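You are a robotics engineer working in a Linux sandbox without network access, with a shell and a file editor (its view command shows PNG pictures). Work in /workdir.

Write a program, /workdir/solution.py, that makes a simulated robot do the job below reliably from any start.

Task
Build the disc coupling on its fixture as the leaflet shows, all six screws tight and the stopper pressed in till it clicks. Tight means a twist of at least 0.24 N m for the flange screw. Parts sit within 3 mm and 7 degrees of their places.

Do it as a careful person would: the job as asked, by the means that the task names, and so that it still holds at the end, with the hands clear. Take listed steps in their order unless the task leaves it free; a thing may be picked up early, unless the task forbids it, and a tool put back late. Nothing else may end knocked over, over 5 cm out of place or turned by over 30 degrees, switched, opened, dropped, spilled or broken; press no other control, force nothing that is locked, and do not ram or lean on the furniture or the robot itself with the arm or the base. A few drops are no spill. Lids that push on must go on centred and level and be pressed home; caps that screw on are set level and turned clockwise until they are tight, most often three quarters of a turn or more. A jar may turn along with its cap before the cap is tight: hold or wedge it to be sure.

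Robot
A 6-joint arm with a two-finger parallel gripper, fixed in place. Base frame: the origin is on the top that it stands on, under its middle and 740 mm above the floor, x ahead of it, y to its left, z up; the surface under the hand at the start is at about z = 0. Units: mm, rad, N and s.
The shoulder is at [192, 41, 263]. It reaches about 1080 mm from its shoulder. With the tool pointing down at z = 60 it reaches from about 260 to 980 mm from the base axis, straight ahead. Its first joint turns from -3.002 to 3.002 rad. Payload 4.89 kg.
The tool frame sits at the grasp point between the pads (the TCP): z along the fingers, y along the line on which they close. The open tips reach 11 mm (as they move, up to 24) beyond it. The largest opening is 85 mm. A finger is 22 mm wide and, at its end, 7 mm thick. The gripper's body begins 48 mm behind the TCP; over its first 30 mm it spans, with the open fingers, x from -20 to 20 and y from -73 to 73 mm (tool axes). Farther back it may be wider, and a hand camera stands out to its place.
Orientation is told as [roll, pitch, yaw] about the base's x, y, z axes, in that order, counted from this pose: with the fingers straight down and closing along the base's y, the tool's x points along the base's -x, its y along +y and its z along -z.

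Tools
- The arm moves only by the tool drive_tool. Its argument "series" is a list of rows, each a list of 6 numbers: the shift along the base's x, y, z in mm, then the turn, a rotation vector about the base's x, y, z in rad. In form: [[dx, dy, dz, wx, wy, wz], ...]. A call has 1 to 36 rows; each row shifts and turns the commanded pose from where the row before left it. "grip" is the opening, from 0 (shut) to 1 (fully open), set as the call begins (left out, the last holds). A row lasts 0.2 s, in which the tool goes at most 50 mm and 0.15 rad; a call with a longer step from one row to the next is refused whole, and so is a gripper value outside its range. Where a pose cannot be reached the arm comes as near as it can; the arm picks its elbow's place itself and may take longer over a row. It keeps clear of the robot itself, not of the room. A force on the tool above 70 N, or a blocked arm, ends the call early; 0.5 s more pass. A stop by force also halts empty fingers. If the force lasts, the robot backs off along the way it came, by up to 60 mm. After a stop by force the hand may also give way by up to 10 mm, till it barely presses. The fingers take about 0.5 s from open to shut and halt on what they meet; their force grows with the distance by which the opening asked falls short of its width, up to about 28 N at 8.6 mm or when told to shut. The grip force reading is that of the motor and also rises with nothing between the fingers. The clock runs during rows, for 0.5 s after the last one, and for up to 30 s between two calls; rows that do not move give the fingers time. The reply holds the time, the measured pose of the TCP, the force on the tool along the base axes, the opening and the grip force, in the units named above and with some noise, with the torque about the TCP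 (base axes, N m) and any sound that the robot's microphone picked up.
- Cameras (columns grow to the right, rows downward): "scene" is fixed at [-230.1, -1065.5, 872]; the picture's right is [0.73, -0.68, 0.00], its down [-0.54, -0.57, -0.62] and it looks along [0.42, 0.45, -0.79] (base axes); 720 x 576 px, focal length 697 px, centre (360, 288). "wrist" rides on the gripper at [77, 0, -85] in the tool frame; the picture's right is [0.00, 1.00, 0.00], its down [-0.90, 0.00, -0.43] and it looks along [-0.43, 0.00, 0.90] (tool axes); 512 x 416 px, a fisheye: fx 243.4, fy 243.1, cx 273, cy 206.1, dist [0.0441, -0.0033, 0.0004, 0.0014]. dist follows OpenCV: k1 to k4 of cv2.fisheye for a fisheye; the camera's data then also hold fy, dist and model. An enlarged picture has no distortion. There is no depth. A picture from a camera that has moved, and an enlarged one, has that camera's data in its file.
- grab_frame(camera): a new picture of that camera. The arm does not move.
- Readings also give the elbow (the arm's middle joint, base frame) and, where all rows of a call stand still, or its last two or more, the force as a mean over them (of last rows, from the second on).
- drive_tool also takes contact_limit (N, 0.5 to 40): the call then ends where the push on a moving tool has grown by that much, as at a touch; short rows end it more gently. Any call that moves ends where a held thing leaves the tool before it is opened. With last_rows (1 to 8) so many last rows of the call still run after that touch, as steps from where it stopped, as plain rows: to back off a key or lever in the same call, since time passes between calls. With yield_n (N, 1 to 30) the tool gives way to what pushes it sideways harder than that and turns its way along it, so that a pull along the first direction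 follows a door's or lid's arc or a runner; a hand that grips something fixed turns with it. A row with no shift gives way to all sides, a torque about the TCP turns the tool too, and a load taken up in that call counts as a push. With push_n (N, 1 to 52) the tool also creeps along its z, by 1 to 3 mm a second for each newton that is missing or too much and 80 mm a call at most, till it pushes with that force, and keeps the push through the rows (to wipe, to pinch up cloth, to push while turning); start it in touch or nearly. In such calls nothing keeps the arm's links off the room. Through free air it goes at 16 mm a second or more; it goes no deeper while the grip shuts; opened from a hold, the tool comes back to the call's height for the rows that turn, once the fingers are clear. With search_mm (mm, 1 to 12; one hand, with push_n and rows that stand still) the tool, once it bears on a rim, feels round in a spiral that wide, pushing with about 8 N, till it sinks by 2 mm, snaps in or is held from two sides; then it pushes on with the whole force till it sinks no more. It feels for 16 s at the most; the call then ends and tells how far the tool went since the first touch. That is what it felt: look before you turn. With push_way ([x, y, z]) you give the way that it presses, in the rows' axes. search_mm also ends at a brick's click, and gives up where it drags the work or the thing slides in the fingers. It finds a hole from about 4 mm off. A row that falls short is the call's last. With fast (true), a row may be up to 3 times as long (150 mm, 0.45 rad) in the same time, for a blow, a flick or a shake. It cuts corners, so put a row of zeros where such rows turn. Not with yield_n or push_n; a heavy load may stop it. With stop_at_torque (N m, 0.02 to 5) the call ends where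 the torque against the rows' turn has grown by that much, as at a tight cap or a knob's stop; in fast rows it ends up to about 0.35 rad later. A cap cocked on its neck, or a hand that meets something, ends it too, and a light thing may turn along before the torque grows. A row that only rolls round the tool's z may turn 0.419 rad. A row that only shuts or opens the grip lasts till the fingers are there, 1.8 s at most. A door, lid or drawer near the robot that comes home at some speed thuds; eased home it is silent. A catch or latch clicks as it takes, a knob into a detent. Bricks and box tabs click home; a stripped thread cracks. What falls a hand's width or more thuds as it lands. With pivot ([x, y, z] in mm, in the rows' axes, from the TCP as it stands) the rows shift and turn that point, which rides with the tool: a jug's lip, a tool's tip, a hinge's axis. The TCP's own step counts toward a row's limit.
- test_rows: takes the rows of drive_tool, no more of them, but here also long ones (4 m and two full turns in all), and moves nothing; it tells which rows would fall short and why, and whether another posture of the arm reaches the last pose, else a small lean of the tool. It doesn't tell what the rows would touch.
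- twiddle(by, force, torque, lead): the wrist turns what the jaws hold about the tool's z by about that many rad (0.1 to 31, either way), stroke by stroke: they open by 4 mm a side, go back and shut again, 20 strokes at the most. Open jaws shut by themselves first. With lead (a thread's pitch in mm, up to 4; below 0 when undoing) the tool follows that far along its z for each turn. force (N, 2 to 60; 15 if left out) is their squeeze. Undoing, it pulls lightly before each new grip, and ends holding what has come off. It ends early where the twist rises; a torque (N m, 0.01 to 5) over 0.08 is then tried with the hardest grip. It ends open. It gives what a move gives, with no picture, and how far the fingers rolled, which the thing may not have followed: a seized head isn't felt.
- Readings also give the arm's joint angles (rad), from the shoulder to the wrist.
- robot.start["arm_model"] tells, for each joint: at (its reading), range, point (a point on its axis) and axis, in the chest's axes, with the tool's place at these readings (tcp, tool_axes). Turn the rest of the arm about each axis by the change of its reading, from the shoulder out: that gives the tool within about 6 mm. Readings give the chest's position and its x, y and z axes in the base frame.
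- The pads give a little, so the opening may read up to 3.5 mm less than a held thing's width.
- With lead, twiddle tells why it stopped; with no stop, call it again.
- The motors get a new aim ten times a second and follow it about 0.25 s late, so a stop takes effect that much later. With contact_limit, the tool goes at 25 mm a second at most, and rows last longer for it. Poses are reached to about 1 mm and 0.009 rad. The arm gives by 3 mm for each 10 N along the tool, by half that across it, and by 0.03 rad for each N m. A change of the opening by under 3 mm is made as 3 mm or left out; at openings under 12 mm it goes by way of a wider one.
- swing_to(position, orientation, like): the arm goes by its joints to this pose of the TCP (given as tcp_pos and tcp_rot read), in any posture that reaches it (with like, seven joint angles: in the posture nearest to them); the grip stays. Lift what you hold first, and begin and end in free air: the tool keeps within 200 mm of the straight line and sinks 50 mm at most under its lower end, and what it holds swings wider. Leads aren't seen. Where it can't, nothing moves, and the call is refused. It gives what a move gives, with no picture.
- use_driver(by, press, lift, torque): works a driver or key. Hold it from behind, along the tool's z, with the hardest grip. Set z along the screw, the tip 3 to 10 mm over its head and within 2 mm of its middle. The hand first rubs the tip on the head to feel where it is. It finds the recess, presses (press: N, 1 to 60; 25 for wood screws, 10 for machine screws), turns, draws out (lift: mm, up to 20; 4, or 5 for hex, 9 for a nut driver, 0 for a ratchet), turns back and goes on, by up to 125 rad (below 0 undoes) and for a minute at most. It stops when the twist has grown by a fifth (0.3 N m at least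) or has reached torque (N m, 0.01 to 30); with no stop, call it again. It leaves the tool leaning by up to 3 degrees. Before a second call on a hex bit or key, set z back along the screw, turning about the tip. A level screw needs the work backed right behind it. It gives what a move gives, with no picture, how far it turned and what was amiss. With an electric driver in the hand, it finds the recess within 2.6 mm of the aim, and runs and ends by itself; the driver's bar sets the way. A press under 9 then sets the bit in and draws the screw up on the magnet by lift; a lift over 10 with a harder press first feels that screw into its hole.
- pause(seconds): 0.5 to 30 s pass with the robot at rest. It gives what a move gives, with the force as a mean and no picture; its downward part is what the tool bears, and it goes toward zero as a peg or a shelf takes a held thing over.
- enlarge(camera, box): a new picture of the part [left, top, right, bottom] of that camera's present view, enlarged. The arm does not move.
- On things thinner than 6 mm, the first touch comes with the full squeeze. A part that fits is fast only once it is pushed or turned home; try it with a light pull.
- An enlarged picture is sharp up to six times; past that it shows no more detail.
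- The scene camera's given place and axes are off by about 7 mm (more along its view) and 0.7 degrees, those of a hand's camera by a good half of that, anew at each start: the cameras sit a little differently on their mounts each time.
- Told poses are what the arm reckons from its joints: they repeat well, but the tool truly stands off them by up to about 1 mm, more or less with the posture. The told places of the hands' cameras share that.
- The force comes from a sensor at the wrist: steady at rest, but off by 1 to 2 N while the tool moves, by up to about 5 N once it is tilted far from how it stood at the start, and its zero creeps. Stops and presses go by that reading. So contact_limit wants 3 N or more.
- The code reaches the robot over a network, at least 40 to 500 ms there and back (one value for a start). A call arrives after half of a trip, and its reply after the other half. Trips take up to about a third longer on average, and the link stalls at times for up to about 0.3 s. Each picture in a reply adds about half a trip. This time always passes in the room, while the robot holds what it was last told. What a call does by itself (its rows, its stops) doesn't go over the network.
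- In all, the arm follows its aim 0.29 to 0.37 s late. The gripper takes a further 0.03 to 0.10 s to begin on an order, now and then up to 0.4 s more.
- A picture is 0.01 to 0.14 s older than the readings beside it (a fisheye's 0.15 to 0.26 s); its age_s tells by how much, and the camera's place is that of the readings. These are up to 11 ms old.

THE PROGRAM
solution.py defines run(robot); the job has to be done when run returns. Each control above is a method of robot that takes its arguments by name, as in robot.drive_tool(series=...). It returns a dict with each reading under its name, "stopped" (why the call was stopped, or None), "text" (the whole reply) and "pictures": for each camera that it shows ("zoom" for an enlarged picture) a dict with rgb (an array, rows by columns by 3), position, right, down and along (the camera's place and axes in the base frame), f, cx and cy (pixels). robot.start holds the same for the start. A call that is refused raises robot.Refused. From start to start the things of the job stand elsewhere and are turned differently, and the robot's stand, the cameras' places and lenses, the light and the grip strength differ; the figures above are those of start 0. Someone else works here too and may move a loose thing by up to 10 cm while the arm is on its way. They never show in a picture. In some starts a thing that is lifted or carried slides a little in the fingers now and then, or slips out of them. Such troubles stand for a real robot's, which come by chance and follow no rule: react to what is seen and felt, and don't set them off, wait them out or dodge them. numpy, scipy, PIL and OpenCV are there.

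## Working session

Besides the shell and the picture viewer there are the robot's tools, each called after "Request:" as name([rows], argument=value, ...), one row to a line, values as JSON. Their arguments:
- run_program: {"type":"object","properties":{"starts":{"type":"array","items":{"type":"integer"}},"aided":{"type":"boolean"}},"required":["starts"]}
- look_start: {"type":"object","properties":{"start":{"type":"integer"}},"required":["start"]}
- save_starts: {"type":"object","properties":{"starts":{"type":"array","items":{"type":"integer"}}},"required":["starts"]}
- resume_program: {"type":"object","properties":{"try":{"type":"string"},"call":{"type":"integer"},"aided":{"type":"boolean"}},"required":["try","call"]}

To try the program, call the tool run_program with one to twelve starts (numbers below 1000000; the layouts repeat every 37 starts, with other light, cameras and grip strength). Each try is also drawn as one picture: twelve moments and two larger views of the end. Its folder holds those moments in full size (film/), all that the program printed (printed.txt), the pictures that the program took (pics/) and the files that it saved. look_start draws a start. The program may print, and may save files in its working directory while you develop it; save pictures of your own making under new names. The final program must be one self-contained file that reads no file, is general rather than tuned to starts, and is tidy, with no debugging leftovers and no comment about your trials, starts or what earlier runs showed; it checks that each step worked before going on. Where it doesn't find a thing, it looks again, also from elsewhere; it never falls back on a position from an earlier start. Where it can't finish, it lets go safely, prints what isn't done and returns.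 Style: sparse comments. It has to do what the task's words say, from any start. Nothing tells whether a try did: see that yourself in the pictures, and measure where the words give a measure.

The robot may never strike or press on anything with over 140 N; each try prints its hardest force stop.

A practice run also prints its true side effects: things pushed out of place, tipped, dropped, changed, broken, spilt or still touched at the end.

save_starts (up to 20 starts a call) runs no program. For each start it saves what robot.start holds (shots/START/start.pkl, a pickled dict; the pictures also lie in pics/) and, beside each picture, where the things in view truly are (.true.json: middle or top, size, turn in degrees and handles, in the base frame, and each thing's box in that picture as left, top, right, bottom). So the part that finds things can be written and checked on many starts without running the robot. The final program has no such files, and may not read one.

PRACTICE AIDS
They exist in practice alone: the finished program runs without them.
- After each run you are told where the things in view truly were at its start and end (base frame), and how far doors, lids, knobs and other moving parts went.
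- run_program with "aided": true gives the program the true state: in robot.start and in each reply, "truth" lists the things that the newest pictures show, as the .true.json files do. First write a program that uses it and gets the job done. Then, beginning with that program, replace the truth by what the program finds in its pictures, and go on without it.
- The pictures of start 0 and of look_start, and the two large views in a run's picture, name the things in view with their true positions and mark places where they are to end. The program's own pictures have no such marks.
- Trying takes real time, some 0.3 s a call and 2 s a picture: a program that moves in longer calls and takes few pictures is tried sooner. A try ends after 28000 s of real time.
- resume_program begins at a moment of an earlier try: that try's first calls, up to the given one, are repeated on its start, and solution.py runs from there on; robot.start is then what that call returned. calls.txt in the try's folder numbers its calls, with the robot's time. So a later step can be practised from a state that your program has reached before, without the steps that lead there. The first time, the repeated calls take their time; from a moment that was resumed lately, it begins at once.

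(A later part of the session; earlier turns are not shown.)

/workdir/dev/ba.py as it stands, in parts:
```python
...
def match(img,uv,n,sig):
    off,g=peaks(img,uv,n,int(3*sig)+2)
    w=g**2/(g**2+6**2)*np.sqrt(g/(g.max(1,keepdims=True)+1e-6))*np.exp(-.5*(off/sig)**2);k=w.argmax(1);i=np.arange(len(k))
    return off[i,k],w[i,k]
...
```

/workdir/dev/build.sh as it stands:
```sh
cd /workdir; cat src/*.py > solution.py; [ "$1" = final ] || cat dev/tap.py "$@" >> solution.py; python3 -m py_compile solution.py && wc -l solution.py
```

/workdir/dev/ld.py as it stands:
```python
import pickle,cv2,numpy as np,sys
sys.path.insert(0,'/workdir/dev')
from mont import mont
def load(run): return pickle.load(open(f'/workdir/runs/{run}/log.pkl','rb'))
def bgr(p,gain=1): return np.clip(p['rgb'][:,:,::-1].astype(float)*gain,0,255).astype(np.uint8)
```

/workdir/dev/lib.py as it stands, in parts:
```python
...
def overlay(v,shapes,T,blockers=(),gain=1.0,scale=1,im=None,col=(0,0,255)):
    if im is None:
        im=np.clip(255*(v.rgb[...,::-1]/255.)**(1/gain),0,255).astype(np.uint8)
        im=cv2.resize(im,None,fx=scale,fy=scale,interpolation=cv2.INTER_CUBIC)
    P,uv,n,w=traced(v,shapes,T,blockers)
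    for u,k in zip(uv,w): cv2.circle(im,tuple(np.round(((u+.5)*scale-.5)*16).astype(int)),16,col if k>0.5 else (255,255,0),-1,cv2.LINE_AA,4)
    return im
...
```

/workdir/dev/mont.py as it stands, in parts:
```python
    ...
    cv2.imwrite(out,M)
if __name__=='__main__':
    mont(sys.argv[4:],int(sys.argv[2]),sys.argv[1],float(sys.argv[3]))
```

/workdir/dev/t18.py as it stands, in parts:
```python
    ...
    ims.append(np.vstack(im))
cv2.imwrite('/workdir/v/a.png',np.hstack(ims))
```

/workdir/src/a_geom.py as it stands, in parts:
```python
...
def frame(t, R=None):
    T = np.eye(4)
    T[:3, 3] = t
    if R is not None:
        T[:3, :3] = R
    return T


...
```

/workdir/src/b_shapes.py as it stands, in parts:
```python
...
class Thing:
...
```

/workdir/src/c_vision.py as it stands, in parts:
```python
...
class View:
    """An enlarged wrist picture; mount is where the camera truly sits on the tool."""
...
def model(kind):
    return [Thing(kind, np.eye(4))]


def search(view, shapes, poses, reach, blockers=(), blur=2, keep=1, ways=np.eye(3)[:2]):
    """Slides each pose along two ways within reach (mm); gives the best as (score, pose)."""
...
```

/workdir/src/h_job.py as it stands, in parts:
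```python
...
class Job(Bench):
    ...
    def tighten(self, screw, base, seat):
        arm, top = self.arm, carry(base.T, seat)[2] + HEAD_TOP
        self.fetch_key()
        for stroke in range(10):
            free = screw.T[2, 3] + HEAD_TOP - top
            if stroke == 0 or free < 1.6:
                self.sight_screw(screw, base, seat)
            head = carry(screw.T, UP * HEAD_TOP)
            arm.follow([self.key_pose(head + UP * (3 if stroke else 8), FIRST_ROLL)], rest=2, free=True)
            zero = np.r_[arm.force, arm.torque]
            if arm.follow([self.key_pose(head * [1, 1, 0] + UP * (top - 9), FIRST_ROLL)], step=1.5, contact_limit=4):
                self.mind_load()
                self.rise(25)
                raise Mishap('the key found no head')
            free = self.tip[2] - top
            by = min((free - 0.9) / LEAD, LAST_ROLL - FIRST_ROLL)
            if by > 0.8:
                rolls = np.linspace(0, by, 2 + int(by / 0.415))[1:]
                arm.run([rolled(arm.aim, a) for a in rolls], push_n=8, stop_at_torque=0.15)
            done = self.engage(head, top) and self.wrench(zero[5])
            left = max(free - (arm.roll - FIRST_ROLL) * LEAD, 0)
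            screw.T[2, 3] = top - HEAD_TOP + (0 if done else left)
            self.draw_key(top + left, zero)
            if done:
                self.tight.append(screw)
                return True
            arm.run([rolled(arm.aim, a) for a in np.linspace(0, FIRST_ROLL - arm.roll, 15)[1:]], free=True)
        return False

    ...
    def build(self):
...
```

Request:
run_program(starts=[0,23,29], aided=true)

```text
start 0: the program ran to its end; ended at 1096 s after 573 calls; force stops 0; side effects: none; picture: runs/020_start0/film.png
truly, at the start (base frame, mm): thick lobed hub middle [115.0, -493.0, 16.0], turned -115.0 degrees; flex disc middle [394.0, -613.0, 6.0], turned -89.0 degrees; thin lobed hub middle [322.0, -387.0, 16.0], turned 75.0 degrees; spacer bush middle [248.0, -815.0, 8.0], turned -18.0 degrees; spacer bush middle [128.0, -809.0, 8.0], turned -124.0 degrees; spacer bush middle [245.0, -536.0, 8.0], turned -100.0 degrees; spacer bush middle [272.0, -750.0, 8.0], turned -147.0 degrees; spacer bush middle [427.0, -951.0, 8.0], turned -162.0 degrees; spacer bush middle [159.0, -764.0, 8.0], turned 65.0 degrees; flange screw middle [432.0, -712.0, 7.0], turned 110.0 degrees; flange screw middle [211.0, -816.0, 7.0], turned -21.0 degrees; flange screw middle [314.0, -615.0, 11.0], turned -62.0 degrees; flange screw middle [153.0, -682.0, 7.0], turned 123.0 degrees; flange screw middle [287.0, -951.0, 7.0], turned -26.0 degrees; flange screw middle [212.0, -745.0, 7.0], turned -116.0 degrees; bore stopper middle [89.0, -865.0, 9.0], turned -16.0 degrees
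truly, at the end (base frame, mm): thick lobed hub middle [260.0, -650.0, 36.0], turned -92.0 degrees; flex disc middle [259.0, -651.0, 42.0], turned -92.0 degrees; thin lobed hub middle [322.0, -387.0, 16.0], turned 75.0 degrees; spacer bush middle [128.0, -809.0, 8.0], turned -124.0 degrees; spacer bush middle [245.0, -536.0, 8.0], turned -100.0 degrees; spacer bush middle [427.0, -951.0, 8.0], turned -162.0 degrees; spacer bush middle [241.0, -681.0, 39.0], turned 18.0 degrees; flange screw middle [241.0, -680.0, 39.0], turned 175.0 degrees; flange screw middle [211.0, -816.0, 7.0], turned -21.0 degrees; flange screw middle [314.0, -615.0, 11.0], turned -62.0 degrees; flange screw middle [243.0, -620.0, 38.0], turned 146.0 degrees; flange screw middle [287.0, -951.0, 7.0], turned -26.0 degrees; flange screw middle [295.0, -651.0, 42.0], turned 34.0 degrees; bore stopper middle [89.0, -865.0, 9.0], turned -16.0 degrees; rusty piston middle [350.0, -270.0, 63.0], turned -90.0 degrees; stop sleeve middle [220.0, -280.0, 10.0], turned -90.0 degrees
clearing the fixture: there is no room for the fingers at the screw
tightening a screw: the key sits askew in the hand
tightening a screw: the key sits askew in the hand
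tightening a screw: the key sits askew in the hand
tightening a screw: the key is not where it was
tightening a screw: the key is not where it was
tightening a screw: the key is not in sight
tightening a screw: the key is not in sight
Not done: tightening a screw failed
Not done: 3 x bush not fitted
Not done: 1 x thin hub not fitted
Not done: 1 x stopper not fitted
Not done: 3 x screw not fitted
Not done: 5 screws not tight
calls 573, robot 1096 s, real 1671 s

start 23: the program ran to its end; ended at 1556 s after 950 calls; force stops 0; side effects: none; picture: runs/020_start23/film.png
truly, at the start (base frame, mm): thick lobed hub middle [91.0, -385.0, 16.0], turned -147.0 degrees; flex disc middle [354.0, -553.0, 7.0], turned 91.0 degrees; thin lobed hub middle [401.0, -306.0, 16.0], turned 32.0 degrees; spacer bush middle [186.0, -794.0, 8.0], turned -101.0 degrees; spacer bush middle [119.0, -539.0, 8.0], turned -87.0 degrees; spacer bush middle [114.0, -668.0, 8.0], turned -60.0 degrees; spacer bush middle [262.0, -428.0, 8.0], turned -95.0 degrees; spacer bush middle [195.0, -617.0, 8.0], turned -17.0 degrees; spacer bush middle [138.0, -499.0, 8.0], turned 81.0 degrees; flange screw middle [244.0, -659.0, 7.0], turned 166.0 degrees; flange screw middle [436.0, -617.0, 7.0], turned 16.0 degrees; flange screw middle [388.0, -822.0, 7.0], turned 135.0 degrees; flange screw middle [218.0, -469.0, 7.0], turned 99.0 degrees; flange screw middle [233.0, -928.0, 7.0], turned -82.0 degrees; flange screw middle [173.0, -552.0, 7.0], turned 111.0 degrees; bore stopper middle [49.0, -639.0, 9.0], turned -56.0 degrees
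truly, at the end (base frame, mm): thick lobed hub middle [260.0, -550.0, 36.0], turned -89.0 degrees; flex disc middle [260.0, -550.0, 42.0], turned 150.0 degrees; thin lobed hub middle [260.0, -550.0, 74.0], turned -30.0 degrees; spacer bush middle [277.0, -520.0, 53.0], turned -26.0 degrees; spacer bush middle [242.0, -520.0, 39.0], turned -59.0 degrees; flange screw middle [277.0, -520.0, 56.0], turned 21.0 degrees; flange screw middle [278.0, -581.0, 60.0], turned -55.0 degrees; flange screw middle [225.0, -551.0, 56.0], turned 52.0 degrees; flange screw middle [242.0, -520.0, 38.0], turned 83.0 degrees; bore stopper middle [49.0, -639.0, 9.0], turned -56.0 degrees; red hex key middle [369.0, -625.0, 34.0], turned -48.0 degrees; rusty piston middle [350.0, -170.0, 63.0], turned -90.0 degrees; stop sleeve middle [220.0, -180.0, 10.0], turned -90.0 degrees; leaflet middle [562.0, -610.0, 133.0], turned -91.0 degrees
fitting a thick hub: the thick hub is not where it was
tightening a screw: the key sits askew in the hand
tightening a screw: the key sits askew in the hand
tightening a screw: the key sits askew in the hand
tightening a screw: the key sits askew in the hand
tightening a screw: the key sits askew in the hand
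tightening a screw: the key sits askew in the hand
tightening a screw: the key is not where it was
tightening a screw: the key is not in sight
tightening a screw: the key is not in sight
Not done: tightening a screw failed
Not done: 1 x stopper not fitted
Not done: 2 screws not tight
calls 950, robot 1556 s, real 2910 s

start 29: the program ran to its end; ended at 1624 s after 726 calls; force stops 0; side effects: none; picture: runs/020_start29/film.png
truly, at the start (base frame, mm): thick lobed hub middle [352.0, 464.0, 16.0], turned 30.0 degrees; flex disc middle [150.0, 683.0, 6.0], turned -7.0 degrees; thin lobed hub middle [77.0, 398.0, 16.0], turned 170.0 degrees; spacer bush middle [126.0, 573.0, 8.0], turned -90.0 degrees; spacer bush middle [437.0, 621.0, 8.0], turned 64.0 degrees; spacer bush middle [440.0, 741.0, 8.0], turned -146.0 degrees; spacer bush middle [250.0, 871.0, 8.0], turned 110.0 degrees; spacer bush middle [354.0, 696.0, 8.0], turned -55.0 degrees; spacer bush middle [507.0, 678.0, 8.0], turned -93.0 degrees; flange screw middle [149.0, 540.0, 7.0], turned 86.0 degrees; flange screw middle [49.0, 643.0, 7.0], turned 31.0 degrees; flange screw middle [205.0, 838.0, 7.0], turned 119.0 degrees; flange screw middle [262.0, 555.0, 12.0], turned 1.0 degrees; flange screw middle [468.0, 782.0, 7.0], turned 119.0 degrees; flange screw middle [478.0, 571.0, 7.0], turned -127.0 degrees; bore stopper middle [498.0, 858.0, 9.0], turned -3.0 degrees
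truly, at the end (base frame, mm): thick lobed hub middle [240.0, 609.0, 36.0], turned 43.0 degrees; flex disc middle [241.0, 609.0, 42.0], turned -77.0 degrees; thin lobed hub middle [240.0, 609.0, 74.0], turned 103.0 degrees; spacer bush middle [230.0, 575.0, 39.0], turned -107.0 degrees; spacer bush middle [265.0, 584.0, 53.0], turned 61.0 degrees; flange screw middle [231.0, 575.0, 38.0], turned -123.0 degrees; flange screw middle [251.0, 643.0, 60.0], turned 54.0 degrees; flange screw middle [265.0, 584.0, 60.0], turned -148.0 degrees; flange screw middle [217.0, 634.0, 38.0], turned 116.0 degrees; flange screw middle [207.0, 601.0, 60.0], turned 160.0 degrees; flange screw middle [275.0, 617.0, 38.0], turned 20.0 degrees; bore stopper middle [498.0, 858.0, 9.0], turned -3.0 degrees; red hex key middle [305.0, 763.0, 34.0], turned -37.0 degrees; screw block middle [282.0, 792.0, 12.0], turned 46.0 degrees; key block middle [393.0, 886.0, 21.0], turned 26.0 degrees; leaflet middle [76.0, 890.0, 133.0], turned 47.0 degrees
fitting a screw: the screw slipped from the fingers
tightening a screw: the key sits askew in the hand
tightening a screw: the key sits askew in the hand
tightening a screw: the key sits askew in the hand
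tightening a screw: the key sits askew in the hand
tightening a screw: the key sits askew in the hand
tightening a screw: the key is not where it was
Not done: tightening a screw failed
Not done: 1 x stopper not fitted
Not done: 3 screws not tight
calls 726, robot 1624 s, real 2261 s
```

```bash
cd /workdir
grep -n "" runs/020_start0/log.txt | sed -n '1,400p' | grep -vE "scan pic|see_pads" | cut -c1-230 | sed -n '8,120p'
```

```text
32:#30 t37 survey>scan>go [series=6 grip=1.00] [244.1, -878.6, 378.5] j6 -0.15 F[-1.8, -1.0, 0.2] T[0.13, -0.24, 0.09] w84.8 g0 cpu0.0 dt1.7 
39:#37 t44 survey>scan>go [series=6 grip=1.00] [381.0, -799.8, 365.8] j6 -0.16 F[-0.74, 0.13, -0.01] T[0.04, -0.11, 0.02] w84.8 g0 cpu0.0 dt1.4 
46:#44 t51 survey>scan>go [series=8 grip=1.00] [403.7, -563.5, 355.3] j6 -0.21 F[-0.65, 0.43, -0.35] T[0.06, -0.14, 0.01] w84.8 g0 cpu0.0 dt1.7 
53:#51 t58 survey>scan>go [series=6 grip=1.00] [271.8, -444.9, 355.3] j6 -0.28 F[-1.06, 0.6, -0.63] T[0.03, -0.02, -0.01] w84.8 g0 cpu0.0 dt1.8 
60:#58 t65 survey>go [series=7] [259.5, -649.6, 323.3] j6 -0.19 F[-0.25, -0.48, 0.03] T[0.03, -0.08, 0.0] w84.8 g0 cpu0.3 dt2.1 
61:#59 t68 survey>go [series=12] [232.9, -663.4, 133.5] j6 1.16 F[-0.28, -0.31, -0.18] T[0.06, -0.05, 0.01] w84.8 g0 cpu0.0 dt3.3 
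62:#60 survey pic cpu0.0
63:#61 t75 survey>go [series=23] [289.6, -646.0, 133.5] j6 -1.55 F[-0.59, -0.09, -0.27] T[0.03, -0.1, -0.01] w84.8 g0 cpu0.0 dt4.2 
64:#62 survey pic cpu0.0
65:    found rack 0.96 [ 361.8 -804.9    0.4] y180.0 z[-0.001, 0.0, 1.0] 
66:    found key 0.69 [ 340.2 -940.6    5.3] y90.2 z[0.0, 0.0, 1.0] 
67:    found holder 0.85 [ 339.9 -940.     0.1] y-0.0 z[-0.0, 0.0, 1.0] 
68:    found thick hub 0.91 [ 114.5 -492.5    0.2] y34.7 z[-0.001, -0.001, 1.0] err[-0.5  0.4  0.2] tilt0
69:    found thin hub 0.93 [ 322.8 -387.1    0.2] y104.7 z[0.001, 0.001, 1.0] err[ 0.8 -0.1  0.2] tilt0
70:    found disc 0.85 [ 393.4 -613.1    0.2] y61.0 z[-0.0, 0.001, 1.0] err[-0.6 -0.1  0.2] tilt0
71:    found stopper 0.92 [  89.  -864.6    0. ] y0.0 z[0.0, 0.0, 1.0] err[0.  0.4 0. ] tilt0
72:    found screw 0.95 [ 221.3 -746.5    8.7] y-8.7 z[0.967, -0.148, 0.209] err[-0.  -0.1 -0.3] tilt78
73:    found screw 0.94 [ 205.2 -823.8    8.5] y-127.9 z[-0.6, -0.772, 0.209] err[-0.  -0.4 -0.5] tilt78
74:    found screw 0.94 [ 146.2 -690.1    8.7] y-129.4 z[-0.621, -0.755, 0.209] err[-0.8 -0.8 -0.3] tilt78
75:    found screw 0.92 [ 277.8 -953.7    8.5] y-162.8 z[-0.934, -0.288, 0.209] err[-0.2  0.1 -0.5] tilt78
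76:    found screw 0.88 [ 428.5 -721.     8.6] y-113.1 z[-0.383, -0.9, 0.209] err[ 0.2 -0.4 -0.4] tilt78
77:    found screw 0.80 [ 320.9 -621.8    8.9] y134.8 z[0.693, -0.673, -0.259] err[ 0.2 -0.3  0.4] tilt105
78:    found bush 0.87 [ 247.8 -814.7   -0.1] y0.0 z[0.0, -0.0, 1.0] err[-0.2  0.3 -0.1] tilt0
79:    found bush 0.85 [ 245.1 -535.8    0. ] y-0.0 z[-0.0, -0.0, 1.0] err[0.1 0.2 0. ] tilt0
80:    found bush 0.82 [ 272.2 -749.8   -0. ] y0.0 z[0.0, 0.0, 1.0] err[ 0.2  0.2 -0. ] tilt0
81:    found bush 0.82 [ 158.6 -764.5    0.1] y0.0 z[-0.0, 0.0, 1.0] err[-0.4 -0.5  0.1] tilt0
82:    found bush 0.81 [ 127.9 -808.6   -0. ] y0.0 z[-0.0, 0.0, 1.0] err[-0.1  0.4 -0. ] tilt0
83:    found bush 0.68 [ 427.  -951.1   -0. ] y-0.0 z[0.0, -0.0, 1.0] err[-0.  -0.1 -0. ] tilt0
84:  < persist True
85:  > persist  finding the key
86:  < persist [1]
87:  > persist  clearing the fixture
88:  > set_aside <screw [ 320.9 -621.8    8.9] y134.8 z[0.693, -0.673, -0.259]>
89:  > take <screw [ 320.9 -621.8    8.9] y134.8 z[0.693, -0.673, -0.259]> <grip lean19 w8/17 c13>
90:#63 t93 clear_the_fixture>set_aside>take>go [series=9 grip=0.20] [309.9, -610.6, 74.3] j6 -0.53 F[0.75, 0.53, -0.56] T[-0.04, 0.14, 0.07] w17.5 g0 cpu15.0 dt9.4 
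91:#64 clear_the_fixture>set_aside>take>look pic cpu0.0
92:    fitted(look) screw score 0.57 moved [ 0.1  -0.03 -0.63] [-0.007, -0.004, 0.008] err[ 0.3 -0.3 -0.3] tilt105
93:  < take !! there is no room for the fingers at the screw
94:  < set_aside !! there is no room for the fingers at the screw
95:  > set_aside <screw [ 321.  -621.8    8.3] y135.6 z[0.699, -0.669, -0.251]>
96:  < set_aside False
97:  < persist True
98:  > persist  fitting a thick hub 12
99:  > fetch thick hub [3]
100:  > take <thick hub [ 114.5 -492.5    0.2] y34.7 z[-0.001, -0.001, 1.0]> <grip lean0 w36/60 c0>
101:#65 t98 fit>fetch>take>go [series=8 grip=0.71] [114.3, -492.4, 77.0] j6 -0.42 F[-0.82, 0.08, -0.02] T[0.06, -0.09, 0.01] w60.1 g0 cpu1.5 dt2.4 
102:#66 fit>fetch>take>look pic cpu0.0
103:    fitted(look) thick hub score 0.92 moved [ 0.36 -0.39  0.1 ] [0.0, 0.0, -0.001] err[-0.2  0.   0.3] tilt0
104:#67 t101 fit>fetch>take [series=3] [114.7, -492.6, 55.7] j6 -0.42 F[-0.29, -0.4, -0.22] T[0.03, -0.03, 0.02] w60.1 g0 cpu0.2 dt0.9 
105:#68 t103 fit>fetch>take [series=5 contact_limit=5] [114.8, -492.6, 38.8] j6 -0.42 F[-0.5, 0.1, 0.0] T[0.0, -0.06, 0.02] w60.1 g0 cpu0.0 dt1.4 
106:#69 t105 fit>fetch>take>grip [series=3 grip=0.00] [114.8, -492.6, 38.9] j6 -0.42 F[-0.54, 0.0, 0.28] T[-0.01, -0.11, 0.0] w35.3 g28 cpu0.0 dt1.7 
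107:#70 t107 fit>fetch>take>rise [series=5] [114.9, -492.7, 84.6] j6 -0.42 F[-0.3, 0.0, -2.7] T[0.01, -0.04, 0.0] w35.3 g28 cpu0.0 dt2.1 
108:  < take None hold [-0.4  0.1 38.6] y70.1 z[0.002, -0.003, -1.0]
109:  < fetch True
110:  > check_hold 
111:#71 fit>check_hold pic cpu0.0
112:    refine(check_hold) thick hub score 0.80 moved [-0.27  0.59  0.24] [0.002, -0.006, -0.007] err[-0.4  0.5  0.3] tilt0
113:  < check_hold True hold [ 0.4 -0.  38.3] y70.6 z[-0.0, -0.01, -1.0]
114:  > insert <fixture [ 259.9 -650.1   -0.1] y180.0 z[0.0, -0.0, 1.0]> [ 259.9 -650.1   19.9] y60.0 z[0.0, -0.0, 1.0] 27.00 1.60
115:#72 t111 fit>insert>go [series=9] [306.3, -703.7, 107.0] j6 -0.55 F[-0.09, -0.53, -2.06] T[-0.02, -0.05, 0.01] w35.3 g28 cpu0.1 dt2.9 
116:  > check_hold 
117:#73 fit>insert>check_hold pic cpu0.0
118:    refine(check_hold) thick hub score 0.84 moved [-0.4   0.29  0.23] [0.008, 0.002, 0.004] err[-0.7 -0.6  1. ] tilt1
119:  < check_hold True hold [ 0.7  0.1 37.9] y70.3 z[-0.008, -0.014, -1.0]
120:#74 fit>insert>refit pic cpu0.1
121:    refine(refit) fixture score 0.96 moved [-0.2  -0.13 -0.06] [0.0, -0.0, 0.001] 
122:#75 t114 fit>insert [series=3] [260.4, -649.9, 107.4] j6 -0.60 F[0.0, -0.3, -2.3] T[0.04, 0.0, 0.0] w35.3 g28 cpu0.1 dt1.6 
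123:  > lower [ 259.7 -650.2   19.8] y60.0 z[0.0, -0.0, 1.0] 27.00
124:#76 t116 fit>insert>lower [series=3] [259.9, -650.4, 88.8] j6 -0.60 F[-0.73, -0.39, -2.26] T[-0.01, -0.12, 0.02] w35.3 g28 cpu0.0 dt1.3 
125:#77 t120 fit>insert>lower [series=18 contact_limit=6] [260.2, -650.3, 58.7] j6 -0.60 F[-0.2, -0.4, -2.0] T[0.05, -0.02, 0.01] w35.3 g28 cpu0.0 dt3.7 stopped in row 18: the force on the tool changed by as much as was asked; the
126:  < lower 0.92
127:  < insert True
128:#78 t122 fit>let_go>grip [series=3 grip=0.55] [260.2, -650.4, 58.9] j6 -0.60 F[-0.45, 0.05, -0.15] T[0.0, -0.01, 0.01] w46.9 g0 cpu0.0 dt1.3 
129:#79 t124 fit>let_go>rise [series=4] [260.2, -650.1, 100.8] j6 -0.60 F[-0.8, 0.3, -0.3] T[-0.05, -0.09, 0.01] w46.9 g0 cpu0.0 dt0.9 
130:  > confirm <thick hub [ 259.7 -650.1   20.8] y60.2 z[-0.003, -0.003, 1.0]> <fixture [ 259.9 -650.1   -0.1] y180.0 z[0.0, -0.0, 1.0]> [ 259.9 -650.1   19.9] y60.0 z[0.0, -0.0, 1.0]
131:#80 fit>confirm>refit pic cpu0.0
132:    refine(refit) thick hub score 0.90 moved [-0.39 -0.35  0.6 ] [0.008, 0.003, -0.008] err[-0.4 -0.6  0.5] tilt0
133:#81 fit>confirm>refit pic cpu0.1
134:    refine(refit) thick hub score 0.86 moved [-0.15 -0.76  0.01] [0.0, -0.0, -0.009] err[-0.2 -0.8 -0.1] tilt0
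135:  < confirm True
136:  < persist <thick hub [ 259.8 -650.8   19.9] y59.5 z[0.0, -0.0, 1.0]>
137:  > persist  fitting a bush 12
138:  > fetch bush [24]
139:  > take <bush [ 272.2 -749.8   -0. ] y0.0 z[0.0, 0.0, 1.0]> <grip lean0 w19/34 c0>
140:#82 t132 fit>fetch>take>go [series=5 grip=0.40] [272.1, -750.2, 66.6] j6 -0.68 F[-0.27, -0.6, -0.35] T[-0.03, -0.04, 0.01] w34.0 g0 cpu4.3 dt2.2 
141:#83 fit>fetch>take>look pic cpu0.0
142:    fitted(look) bush score 0.89 moved [ 0.35 -0.28 -0.  ] [-0.0, -0.0, 0.0] err[ 0.5 -0.  -0. ] tilt0
143:#84 t135 fit_bushes>fit>fetch>take [series=3] [272.6, -749.9, 43.9] j6 -0.68 F[-0.58, -0.09, -0.33] T[0.01, -0.04, 0.0] w34.0 g0 cpu0.2 dt1.2 
144:#85 t137 fit_bushes>fit>fetch>take [series=5 contact_limit=5] [272.8, -749.7, 28.6] j6 -0.68 F[-0.1, 0.0, -0.1] T[-0.02, -0.01, 0.02] w34.0 g0 cpu0.0 dt1.1 
145:#86 t139 fit>fetch>take>grip [series=3 grip=0.00] [272.8, -749.8, 28.8] j6 -0.68 F[-0.43, 0.03, 0.13] T[-0.02, -0.02, 0.01] w18.5 g27 cpu0.0 dt1.6 
146:#87 t141 fit>fetch>take>rise [series=5] [272.8, -750.0, 74.5] j6 -0.68 F[-0.5, 0.0, -0.5] T[0.0, -0.06, -0.01] w18.5 g28 cpu0.0 dt2.0 
147:  < take None hold [-0.  -0.  28.8] y135.1 z[0.002, 0.0, -1.0]
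148:  < fetch True
149:  > check_hold 
150:#88 fit_bushes>fit>check_hold pic cpu0.0
151:    refine(check_hold) bush score 0.82 moved [-0.03 -0.26  0.01] [-0.005, -0.027, 0.0] err[-0.5 -0.2 -0.3] tilt0
152:  < check_hold True hold [-0.2  0.1 28.7] y135.1 z[0.025, -0.015, -1.0]
153:  > insert <thick hub [ 259.8 -650.8   19.9] y59.5 z[0.0, -0.0, 1.0]> [ 242.5 -620.4   30.9] y-0.5 z[0.0, -0.0, 1.0] 3.00 1.60
154:#89 t145 fit_bushes>fit>insert>go [series=9] [242.7, -620.5, 72.6] j6 -0.69 F[-0.51, -0.22, -0.57] T[-0.03, -0.06, 0.02] w18.5 g28 cpu0.1 dt3.1 
155:  > check_hold 
156:#90 fit_bushes>fit>insert>check_hold pic cpu0.0
157:    refine(check_hold) bush score 0.83 moved [-0.22  0.06  0.24] [0.009, 0.006, -0.0] err[-0.  -0.5  0.2] tilt1
158:  < check_hold True hold [-0.1  0.1 28.6] y135.0 z[0.015, -0.016, -1.0]
159:#91 fit_bushes>fit>insert>refit pic cpu0.0
160:    refine(refit) thick hub score 0.85 moved [ 0.23 -0.14  0.2 ] [0.0, 0.0, -0.002] err[-0.  -1.   0.1] tilt0
161:#92 t148 fit_bushes>fit>insert [series=2] [243.3, -621.1, 72.8] j6 -0.68 F[-1.0, -0.2, -0.4] T[0.02, -0.14, 0.01] w18.5 g28 cpu0.1 dt1.5 
162:  > lower [ 242.8 -620.5   31.1] y-0.6 z[0.0, -0.0, 1.0] 3.00
163:#93 t150 fit_bushes>fit>insert>lower [series=3] [243.6, -620.5, 67.2] j6 -0.68 F[-0.82, -0.19, -0.3] T[0.05, -0.1, 0.01] w18.5 g28 cpu0.0 dt1.4 
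164:#94 t152 fit_bushes>fit>insert>lower [series=6 contact_limit=6] [243.6, -620.2, 59.8] j6 -0.69 F[-0.7, 0.0, 0.6] T[0.01, -0.1, 0.01] w18.5 g28 cpu0.0 dt2.1 stopped in row 6: the force on the tool changed by as much as was aske
165:  < lower 0.07
166:  < insert True
167:#95 t154 fit_bushes>fit>let_go>grip [series=3 grip=0.35] [243.6, -620.2, 59.8] j6 -0.69 F[-0.69, -0.06, 0.16] T[0.05, -0.08, 0.01] w29.7 g0 cpu0.0 dt1.3 
168:#96 t156 fit_bushes>fit>let_go>rise [series=4] [243.6, -620.2, 102.0] j6 -0.69 F[-1.0, -0.1, -0.7] T[0.02, -0.13, 0.0] w29.7 g0 cpu0.0 dt0.7 
```

```bash
cd /workdir; cat > dev/lg.py <<'E'
"""lg.py RUN [from to] [-g regex] [-v regex]: compact log"""
import sys,re,glob
a=sys.argv[1:];g=v=None
if '-g' in a: i=a.index('-g');g=a[i+1];del a[i:i+2]
if '-v' in a: i=a.index('-v');v=a[i+1];del a[i:i+2]
run=a[0] if 'start' in a[0] else '%03d_start%s'%(int(a[0].split(':')[0]),a[0].split(':')[1])
lo,hi=(int(a[1]),int(a[2])) if len(a)>1 else (0,99999);n=0
def num(m):
    return '['+' '.join(('%g'%float(x)) if float(x) else '0' for x in m.group(1).replace(',',' ').split())+']'
for l in open('/workdir/runs/%s/log.txt'%run):
    l=l.rstrip();m=re.match(r'#(\d+)',l)
    if m: n=int(m.group(1))
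    if not lo<=n<=hi or re.search(r' pic cpu',l) or g and not re.search(g,l) or v and re.search(v,l): continue
    if m:
        l=re.sub(r' (\w+>)*(\w+) \[series=',r' \2[',l);l=re.sub(r' g\d+ cpu\S+ dt\S+','',l)
        l=re.sub(r'F\[([^\]]*)\]',lambda m:'F['+' '.join('%.0f'%float(x) for x in m.group(1).split(',')[:2])+' %.1f]'%float(m.group(1).split(',')[2]),l)
        l=re.sub(r'T\[[^,]*,[^,]*, ([^\]]*)\]',r'Tz\1',l)
        l=l.replace('contact_limit','cl').replace('stop_at_torque','sat').replace('stopped in row','STOP').replace(': the force on the tool changed by as much as was asked','')
        l=re.sub(r'; the tool went on.*|; the .*| \| tool went.*','',l)
    else: l='%d%s'%(n,re.sub(r'^ +',' ',l)) if g else l.strip()
    l=re.sub(r'\[([-0-9., e]+)\]',num,l).replace(' z[0 0 1]','').replace(' score','').replace('refine','').replace('fitted','').replace(' moved','')
    print(l[:210])
E
python3 dev/lg.py 20:0 0 999 -g "tighten|fetch_key|park_key|stand_key|engage|wrench|hold \[.*(9[0-9]|1[0-9][0-9])\.?[0-9]?\] y|!!" | head -90
```

```text
64 < take !! there is no room for the fingers at the screw
64 < set_aside !! there is no room for the fingers at the screw
204 > persist  tightening a screw 6
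204 > tighten <screw [243.5 -621.3 51.8] y-61.0> <disc [259.7 -651 35.7] y59.5> [17.5 30.31 12]
204 > fetch_key
#205 t360 go[13 grip=0.40] [340.2 -940.6 156.9] j6 0.15 F[-2 -1 0.3] Tz0.15 w34.3
#207 t362 take[3] [340.1 -942 141.1] j6 0.15 F[-3 -1 0] Tz0.15 w34.3
#208 t366 take[9 cl=5] [339.6 -942.5 101.6] j6 0.16 F[-2 -1 -0.2] Tz0.13 w34.3
#209 t367 grip[3 grip=0.00] [339.7 -942.4 101.9] j6 0.16 F[-3 -1 0.6] Tz0.16 w15.5
#210 t370 rise[6] [340 -942 164.7] j6 0.16 F[-2 -1 -0.7] Tz0.13 w15.5
211 < check_hold True hold [32.7 0.1 90.7] y-0.1 z[-0.342 -0.002 -0.94]
211 > stand_key <rack [361.8 -804.9 0.4] y180.0 z[-0.001 0 1]> [48]
#212 t373 go[7] [337.6 -812.5 129.4] j6 0.18 F[-2 -1 -0.6] Tz0.18 w15.5
213 < check_hold True hold [32.6 0 90.9] y-0.1 z[-0.343 -0.001 -0.939]
#215 t376 insert[2] [337.3 -804 130.2] j6 0.18 F[-2 -1 0] Tz0.13 w15.5
#216 t378 lower[3] [337.3 -803.8 123.5] j6 0.18 F[-3 -1 -0.6] Tz0.15 w15.5
#217 t380 lower[13 cl=6] [337.6 -804 120] j6 0.18 F[-2 -1 0.4] Tz0.14 w15.5 STOP 6
#218 t382 rise[4] [337.2 -804.2 129.4] j6 0.18 F[-2 -1 -0.6] Tz0.12 w15.5
#219 t385 go[7] [338.4 -812.3 130.4] j6 0.18 F[-3 -1 -0.3] Tz0.15 w15.5
220 < check_hold True hold [32.6 0.1 90.8] y-0.2 z[-0.342 -0.001 -0.94]
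#222 t388 insert[2] [338.3 -804.3 130.3] j6 0.18 F[-3 -1 -0.7] Tz0.15 w15.5
#223 t390 lower[3] [337.9 -804.6 123.9] j6 0.18 F[-2 -1 -0.5] Tz0.14 w15.5
#224 t392 lower[13 cl=6] [338.2 -804.3 120] j6 0.18 F[-3 -1 0.7] Tz0.15 w15.5 STOP 6
#225 t397 insert[2 push_n=8 search_mm=3 push_way=[0 0 -1]] [339.1 -805.1 102] j6 0.19 F[-3 0 4.8] Tz0.13 w15.5 the tool went since the first touch: [0.8 -0.5 -18] | STOP 2: it sank and bears again, or is held f
#226 t399 grip[3 grip=0.32] [339.1 -805.1 102] j6 0.18 F[-2 -1 0] Tz0.12 w27.1
#227 t401 rise[5] [339.2 -805 156.8] j6 0.18 F[-3 -1 -0.4] Tz0.13 w27.7
228 < stand_key True
#229 t404 go[5 grip=0.40] [337.6 -804.4 154.6] j6 0.18 F[-1 1 -0.4] Tz0.0 w34.3
#231 t407 take[3] [337.9 -804.9 141.5] j6 0.18 F[0 0 -0.4] Tz0.01 w34.3
#232 t410 take[10 cl=5] [338.2 -805.2 99.2] j6 0.18 F[0 0 -0.4] Tz0.0 w34.3
#233 t412 grip[3 grip=0.00] [338.2 -805.2 99.5] j6 0.18 F[0 0 0.3] Tz0.02 w15.5
#234 t414 rise[6] [338.3 -805.2 162.5] j6 0.18 F[-1 0 -1.2] Tz0.0 w15.5
235 < check_hold True hold [0.5 0 94.1] y0.1 z[0.001 -0.002 -1]
235 < fetch_key None
#236 t421 go[23] [244.9 -612.2 168] j6 -2.74 F[-1 0 -1.1] Tz0.0 w15.5
237 < check_hold True hold [-0.3 0 94.1] y-0.3 z[0.007 0.002 -1]
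#240 t425 tighten[3] [243.3 -619.7 161.9] j6 -2.75 F[-1 0 -0.8] Tz0.01 w15.5
#241 t428 tighten[15 cl=4] [243.2 -619.8 152.9] j6 -2.75 F[-1 0 1] Tz0.0 w15.5 STOP 10
#242 t432 tighten[13 push_n=8 sat=0.15] [243 -619.6 147.4] j6 2.61 F[-2 5 6.9] Tz0.03 w15.5
242 > engage [242.96 -620 59.79] 55.73
242 < engage False
#243 t434 draw_key[3] [243.3 -619.7 147.4] j6 2.52 F[-3 2 0.5] Tz0.01 w15.5
#244 t436 draw_key[7] [243.8 -620.2 154.5] j6 2.51 F[-1 0 -1] Tz-0.01 w15.5
#245 t438 rise[2] [243.6 -620 161.1] j6 2.51 F[-1 0 -1.4] Tz-0.01 w15.5
#246 t442 tighten[14] [243.4 -620 161.1] j6 -2.74 F[-1 0 -1.2] Tz0.0 w15.5
#247 t444 tighten[3] [243.4 -619.9 154.8] j6 -2.75 F[-1 0 -0.7] Tz0.02 w15.5
#248 t446 tighten[10 cl=4] [243.4 -619.9 152.2] j6 -2.75 F[-1 0 0.6] Tz0.01 w15.5 STOP 5
#249 t450 tighten[13 push_n=8 sat=0.15] [242.8 -619.4 147.1] j6 2.60 F[-1 1 -0.9] Tz0.03 w15.5
249 > engage [242.96 -620 57.7] 55.73
249 < engage False
#250 t452 draw_key[3] [243 -619.5 147] j6 2.51 F[-2 1 -0.5] Tz0.0 w15.5
#251 t455 draw_key[7] [243.1 -619.3 153.9] j6 2.51 F[-1 0 -1.1] Tz0.01 w15.5
#252 t456 rise[2] [242.9 -619.4 160.6] j6 2.51 F[0 0 -1.5] Tz-0.01 w15.5
#253 t460 tighten[14] [242.4 -619.8 160.3] j6 -2.75 F[0 0 -1] Tz0.01 w15.5
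#254 t462 go[5] [245.9 -613.3 167.6] j6 -2.75 F[-1 0 -0.9] Tz0.0 w15.5
255 < check_hold True hold [-4.6 -0.4 97.3] y0.1 z[0.058 0.002 -0.998]
255 < tighten !! the key sits askew in the hand
255 > tighten <screw [243 -620 49] y0.0> <disc [259.7 -651 35.7] y59.5> [17.5 30.31 12]
255 > fetch_key
255 > park_key
256 < check_hold True hold [-4.7 -0.9 97.3] y0.1 z[0.06 0.006 -0.998]
256 > stand_key <rack [361.8 -805.1 0.6] y180.0 z[-0.001 0 1]> [10]
#257 t472 go[21] [342.8 -812.7 131] j6 -0.35 F[-1 0 -1.1] Tz0.0 w15.5
258 < check_hold True hold [-4.9 -0.9 97.6] y0.3 z[0.06 0.007 -0.998]
#260 t475 insert[2] [339.1 -804.7 130.5] j6 -0.35 F[0 0 -0.9] Tz0.01 w15.5
#261 t477 lower[3] [339 -804.8 125.6] j6 -0.35 F[0 0 -0.9] Tz0.01 w15.5
#262 t479 lower[13 cl=6] [339 -805.1 122.5] j6 -0.35 F[0 0 0.5] Tz0.02 w15.5 STOP 5
#263 t480 rise[3] [338.8 -804.6 130.9] j6 -0.35 F[0 0 -1] Tz-0.01 w15.5
#264 t483 go[7] [342.4 -812 130.7] j6 -0.34 F[0 0 -0.7] Tz0.0 w15.5
265 < check_hold True hold [-4.9 -0.7 97.8] y0.2 z[0.06 0.005 -0.998]
#267 t486 insert[2] [338.5 -805.2 131.3] j6 -0.34 F[0 0 -0.9] Tz0.0 w15.5
#268 t488 lower[3] [338.6 -805.4 125.3] j6 -0.34 F[0 0 -0.8] Tz0.0 w15.5
#269 t490 lower[13 cl=6] [338.7 -805.4 122.5] j6 -0.34 F[-1 0 0.3] Tz0.01 w15.5 STOP 5
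#270 t497 insert[2 push_n=8 search_mm=3 push_way=[0 0 -1]] [339.1 -808.6 104.6] j6 -0.34 F[-1 1 5.5] Tz0.0 w15.5 the tool went since the first touch: [0.5 -3.1 -17.9] | STOP 2: it sank and bears again, or is he
#271 t499 grip[3 grip=0.32] [339.1 -808.6 104.6] j6 -0.34 F[0 0 -0.3] Tz0.0 w27.7
#272 t501 rise[5] [339 -808.8 159.4] j6 -0.34 F[0 0 -0.3] Tz-0.02 w27.7
273 < stand_key True
273 < park_key True
#274 t504 go[3 grip=0.40] [334.6 -812.7 155.9] j6 -0.36 F[-1 0 -0.5] Tz-0.01 w34.3
#276 t507 take[3] [337 -818.3 142.6] j6 -0.33 F[0 0 -0.2] Tz0.0 w34.3
#277 t510 take[10 cl=5] [337 -818.4 100.5] j6 -0.33 F[-1 0 -0.4] Tz0.01 w34.3
#278 t512 grip[3 grip=0.00] [337.1 -818.4 100.9] j6 -0.33 F[0 0 0.3] Tz0.0 w15.5
#279 t514 rise[6] [336.9 -818 163.3] j6 -0.33 F[-1 0 -1.1] Tz-0.01 w15.5
279 < take None hold [-0.9 0.7 94.5] y0.1 z[0.011 -0.008 -1]
280 < check_hold True hold [-0.2 0.8 94.1] y-0.1 z[0 -0.01 -1]
280 < fetch_key None
#281 t520 go[19] [244.8 -613.1 167.9] j6 -2.74 F[-1 0 -0.8] Tz0.01 w15.5
#285 t524 tighten[3] [243.2 -619.2 158.6] j6 -2.75 F[-1 0 -0.7] Tz0.0 w15.5
#286 t528 tighten[13 cl=4] [243.5 -619.6 142.9] j6 -2.75 F[-1 0 0.8] Tz0.0 w15.5 STOP 13
286 > engage [243.36 -619.28 57] 55.73Traceback (most recent call last):
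  File "/workdir/dev/lg.py", line 22, in <module>
    print(l[:210])
    ~~~~~^^^^^^^^^
BrokenPipeError: [Errno 32] Broken pipe
```

```bash
cd /workdir; cat dev/mont.py; cat > dev/rec.py <<'E'
from lib import *
from functools import lru_cache
def rdir(run): return '/workdir/runs/'+(run if 'start' in run else '%03d_start%s'%(int(run.split(':')[0]),run.split(':')[1]))
@lru_cache(None)
def rec(run): return pickle.load(open(rdir(run)+'/rec.pkl','rb'))
def view(run,n,mount=None):
    e=[r for r in rec(run) if r['what']=='pic' and r['n']==n][0]
    p=json.load(open('%s/pics/%03d_zoom.json'%(rdir(run),n)));p['rgb']=cv2.imread('%s/pics/%03d_zoom.png'%(rdir(run),n))[...,::-1]
    v=View(p,e['mount'] if mount is None else mount,e['width']);v.truth=e.get('truth');v.n=n;return v
def fits(run,n=None,who=None,kind=None): return [r for r in rec(run) if r['what']=='fit' and n in (None,r['n']) and who in (None,r['who']) and kind in (None,r['kind'])]
def things(k): return [Thing(*t) for t in k]
def label(im,s):
    cv2.putText(im,s,(3,14),0,0.5,(0,0,0),3);cv2.putText(im,s,(3,14),0,0.5,(255,255,255),1);return im
def sheet(ims,out,cols=3,h=420):
    ims=[cv2.resize(i,(int(i.shape[1]*h/i.shape[0]),h),interpolation=cv2.INTER_AREA) for i in ims];rows=[np.hstack(ims[i:i+cols]) for i in range(0,len(ims),cols)];w=max(r.shape[1] for r in rows)
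    cv2.imwrite('/workdir/v/'+out+'.png',np.vstack([np.pad(r,((0,0),(0,w-r.shape[1]),(0,0))) for r in rows]))
if __name__=='__main__':
    ims=[];run=None;h=420;cols=3
    for a in sys.argv[1:]:
        if ':' in a: run=a;continue
        if a[0]=='h': h=int(a[1:]);continue
        if a[0]=='c': cols=int(a[1:]);continue
        n=int(a.rstrip('r'));v=view(run,n);im=overlay(v,model('bush'),frame([0,0,5000]),gain=1.2);s=''
        for f in ([] if a[-1]=='r' else fits(run,n)[-1:]):
            overlay(v,model(f['kind']),f['T'],things(f['others']),im=im,col=(0,255,0) if f['kind']=='key' else (0,0,255));s='%s %.2f'%(f['who'],f['score'])
        ims.append(label(im,'%s #%d %s'%(run,n,s)))
    sheet(ims,'o',cols,h)
E
cd dev; python3 rec.py h520 20:0 237 255 258r; cd ..; python3 dev/lg.py 20:0 286 999 -g "tighten .[a-z]|engage|wrench|< check_hold|!!|key|\(look" -v "^#|> (fetch|park|draw)|< (draw|fetch)" | cut -c1-130 | head -70
```

```text
import sys,cv2,numpy as np
def mont(files,cols,out,scale=1.0,label=True):
    ims=[cv2.imread(f) if isinstance(f,str) else f for f in files]
    h=max(i.shape[0] for i in ims);w=max(i.shape[1] for i in ims)
    rows=(len(ims)+cols-1)//cols
    M=np.zeros((rows*h,cols*w,3),np.uint8)
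    for k,i in enumerate(ims):
        r,c=divmod(k,cols);M[r*h:r*h+i.shape[0],c*w:c*w+i.shape[1]]=i
        if label and isinstance(files[k],str): cv2.putText(M,files[k][-28:],(c*w+4,r*h+14),0,0.45,(0,255,255),1)
    if scale!=1: M=cv2.resize(M,None,fx=scale,fy=scale,interpolation=cv2.INTER_AREA if scale<1 else cv2.INTER_CUBIC)
    cv2.imwrite(out,M)
if __name__=='__main__':
    mont(sys.argv[4:],int(sys.argv[2]),sys.argv[1],float(sys.argv[3]))
286 > engage [243.36 -619.28 57] 55.73
289 < engage False
295 (check_hold) key 0.81 [-0.01 -0.12 0.13] [-0.001 -0.003 0.003]
295 < check_hold True hold [-0.6 0.6 93.8] y-0.5 z[0.004 -0.002 -1]
299 > engage [243.87 -618.76 55.73] 55.73
302 < engage False
308 (check_hold) key 0.70 [0.02 0.04 -0.07] [-0.005 -0.004 0.001]
308 < check_hold True hold [-1 0.1 94] y-0.6 z[0.002 0.003 -1]
312 > engage [243.28 -619.28 55.73] 55.73
315 < engage False
321 (check_hold) key 0.88 [0.04 0.09 -0.04] [0.005 -0.001 0]
321 < check_hold True hold [-1.6 0.1 93.8] y-0.6 z[0.009 0.003 -1]
325 > engage [243.6 -619.44 55.73] 55.73
328 < engage False
334 (check_hold) key 0.87 [0.05 0.13 -0.12] [0.003 -0.006 -0.001]
334 < check_hold True hold [-2.2 -0.3 93.6] y-0.5 z[0.016 0.007 -1]
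338 > engage [242.8 -619.87 55.73] 55.73
341 < engage True
341 > wrench 0.02
346 < wrench True
349 < tighten True
349 > tighten <screw [241.7 -681.4 51.9] y-120.9> <disc [259.7 -651 35.7] y59.5> [-35 0 12]
351 (check_hold) key 0.80 [-0.05 -0.15 0.07] [0.012 -0.005 0.001]
351 < check_hold True hold [-2.7 -0.6 93.5] y-0.5 z[0.031 0.008 -0.999]
356 > engage [241.15 -680.74 59.87] 55.75
356 < engage False
360 (check_hold) key 0.84 [-0.03 -0.11 0.03] [0.005 -0.004 0.002]
360 < check_hold True hold [-3.2 -0.6 93.2] y-0.6 z[0.037 0.009 -0.999]
360 < tighten !! the key sits askew in the hand
360 > tighten <screw [241.2 -680.7 49.2] y0.0> <disc [259.7 -651 35.7] y59.5> [-35 0 12]
361 (check_hold) key 0.85 [0 -0.02 0.01] [0.005 -0.003 0.001]
361 < check_hold True hold [-3.7 -0.6 93] y-0.6 z[0.043 0.01 -0.999]
361 > stand_key <rack [361.9 -804.5 0.6] y179.7 z[-0.001 0 1]> [10]
363 (check_hold) key 0.87 [0.12 -0.18 -0.11] [0.014 0.001 -0.005]
363 < check_hold True hold [-3.6 -0.4 93] y-0.3 z[0.031 0.004 -1]
364 (look) rack 0.98 [-6.45 -2.12 0.06] [0 0 0.024]
370 (check_hold) key 0.87 [0.06 -0.1 -0.09] [0 -0.003 -0.004]
370 < check_hold True hold [-3.8 -0.3 92.8] y-0.1 z[0.033 0.002 -0.999]
371 (look) rack 0.88 [-0.22 0.16 0.01] [0 0 0]
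378 (look) key 0.95 [-1.27 1.78 -0.04] [0 0 0.003]
378 < stand_key True
378 < park_key True
378 > take <key [333.4 -806 5.3] y121.6 z[0.001 -0.005 1]> <grip lean0 w16/34 c1>
380 (look) key 0.94 [0.02 0.01 -0.04] [0 0 -0.001]
385 (check_hold) key 0.90 [0.08 -0.25 -0.27] [0.006 0.001 0.002]
385 < check_hold True hold [0.7 0.3 94.5] y0.1 z[-0.009 -0.004 -1]
387 (check_hold) key 0.90 [-0.04 -0.04 0.22] [0.001 -0.001 -0.006]
387 < check_hold True hold [0.5 0 94.1] y0.4 z[-0.006 -0.004 -1]
391 > engage [241.53 -679.78 57.22] 55.75
394 < engage False
400 (check_hold) key 0.89 [-0.09 -0.27 0.34] [0 -0.003 -0.008]
400 < check_hold True hold [0.6 -0.4 93.8] y0.9 z[-0.005 -0.002 -1]
404 > engage [242.65 -679.44 55.75] 55.75
407 < engage False
413 (check_hold) key 0.88 [-0.09 -0.26 0.35] [0 0 -0.003]
413 < check_hold True hold [0.9 -0.6 93.2] y1.2 z[-0.005 -0.001 -1]
417 > engage [241.82 -679.86 55.75] 55.75
420 < engage False
426 (check_hold) key 0.46 [0.01 0.09 -0.19] [0.009 0.001 -0.018]
426 (check_hold) key 0.86 [-0.01 -0.1 -0.03] [0.002 0.005 -0.016]
426 (check_hold) key 0.86 [-0.09 -0.34 -0.01] [-0.006 0.005 -0.012]
426 (check_hold) key 0.81 [0.12 0.34 -0.52] [0.005 0.011 -0.024]
426 < check_hold True hold [-21.6 -0.9 91.3] y2.2 z[0.244 -0.003 -0.97]
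426 < tighten !! the key sits askew in the hand
426 > tighten <screw [241.8 -679.9 47.7] y0.0> <disc [259.7 -651 35.7] y59.5> [-35 0 12]
427 (check_hold) key 0.85 [-0.01 -0.04 0.01] [0 -0.002 -0.003]
427 < check_hold True hold [-21.5 -1.2 91.1] y2.4 z[0.244 0 -0.97]
427 > stand_key <rack [355.2 -806.5 0.7] y-178.8 z[-0.001 0 1]> [10]
429 (check_hold) key 0.83 [0.04 -0.08 -0.14] [0.002 -0.002 0.004]
429 < check_hold True hold [-21.6 -0.9 91.3] y2.2 z[0.243 -0.003 -0.97]Traceback (most recent call last):
  File "/workdir/dev/rec.py", line 23, in <module>
    n=int(a.rstrip('r'));v=view(run,n);im=overlay(v,model('bush'),frame([0,0,5000]),gain=1.2);s=''
                           ~~~~^^^^^^^
  File "/workdir/dev/rec.py", line 8, in view
    p=json.load(open('%s/pics/%03d_zoom.json'%(rdir(run),n)));p['rgb']=cv2.imread('%s/pics/%03d_zoom.png'%(rdir(run),n))[...,::-1]
                ~~~~^^^^^^^^^^^^^^^^^^^^^^^^^^^^^^^^^^^^^^^^
FileNotFoundError: [Errno 2] No such file or directory: '/workdir/runs/020_start0/pics/258_zoom.json'
```

View /workdir/v/o.png

```text
The path /workdir/v/o.png does not exist. Please provide a valid path.
```

```bash
cd /workdir; ls runs/020_start0/pics | grep png | wc -l; grep -c " pic cpu" runs/020_start0/log.txt;  ls runs/020_start0/pics | grep png | sed 's/_zoom.png//' | tr '\n' ' '; echo; grep " pic cpu" runs/020_start0/log.txt | cut -d' ' -f1 | tr -d '#' | tail -n +57 | tr '\n' ' '; ls -la runs/020_start0; du -sh runs; df -h /workdir | tail -1
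```

```text
275
273
000_scene.png 000_wrist.png 005 008 010 013 014 015 016 017 018 021 022 023 024 025 026 029 030 031 032 033 034 037 038 039 040 041 042 045 046 047 048 049 050 053 054 055 056 057 058 061 062 063 064 065 066 070 073 076 078 085 088 089 096 097 100 106 108 109 116 117 120 126 128 129 136 137 140 145 148 149 156 157 159 165 167 168 175 176 177 179 185 187 188 193 196 197 199 205 207 208 213 216 217 220 225 227 229 233 236 237 240 245 247 248 255 256 264 266 271 273 274 276 293 294 297 298 304 305 313 315 320 322 323 324 337 338 339 351 352 353 365 366 367 379 380 381 397 398 399 407 408 410 411 417 418 426 428 433 435 436 437 449 450 451 463 464 465 476 477 480 481 487 488 495 497 498 499 500 501 502 504 505 506 507 508 509 512 514 515 516 517 518 519 521 522 523 524 525 526 528 529 530 531 532 533 535 536 537 538 539 540 542 543 544 545 546 547 549 550 551 552 553 554 557 558 559 560 561 562 564 565 566 567 568 569 571 572 573 574 575 576 578 579 580 581 582 583 585 586 587 588 589 590 592 593 594 595 596 597 599 600 601 602 603 604 606 608 609 610 611 612 614 615 616 617 618 619 621 622 623 624 625 626 
90 91 97 98 100 105 107 108 114 115 117 122 124 125 131 132 134 139 141 142 148 149 150 152 157 159 160 164 167 168 170 175 177 178 182 185 186 188 193 195 196 200 203 204 206 211 213 214 220 221 228 230 235 237 238 239 255 256 258 259 265 266 273 275 280 282 283 284 295 296 297 308 309 310 321 322 323 334 335 336 351 352 353 360 361 363 364 370 371 378 380 385 387 388 389 400 401 402 413 414 415 426 427 429 430 436 437 444 446 447 448 449 450 451 453 454 455 456 457 458 460 462 463 464 465 466 467 469 470 471 472 473 474 476 477 478 479 480 481 483 484 485 486 487 488 490 491 492 493 494 495 497 498 499 500 501 502 504 505 506 507 508 509 511 512 513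 514 515 516 518 519 520 521 522 523 525 526 527 528 529 530 532 533 534 535 536 537 539 540 541 542 543 544 546 547 548 549 550 551 553 554 555 556 557 558 560 561 562 563 564 565 567 568 569 570 571 572 total 3172
drwxr-xr-x  4 agent agent    4096 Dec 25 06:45 .
drwxr-xr-x 35 agent agent    4096 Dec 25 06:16 ..
-rw-r--r--  1 agent agent   12269 Jan  1  1970 calls.txt
drwxr-xr-x  2 agent agent    4096 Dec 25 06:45 film
-rw-r--r--  1 agent agent 1424184 Jan  1  1970 film.png
-rw-r--r--  1 agent agent   99849 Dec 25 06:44 log.txt
drwxr-xr-x  2 agent agent   20480 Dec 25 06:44 pics
-rw-r--r--  1 agent agent     635 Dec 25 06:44 printed.txt
-rw-r--r--  1 agent agent 1566830 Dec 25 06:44 rec.pkl
-rw-r--r--  1 agent agent   97854 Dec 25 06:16 solution.py
1.4G	runs
/dev/vda        252G  2.9G   79G   4% /
```

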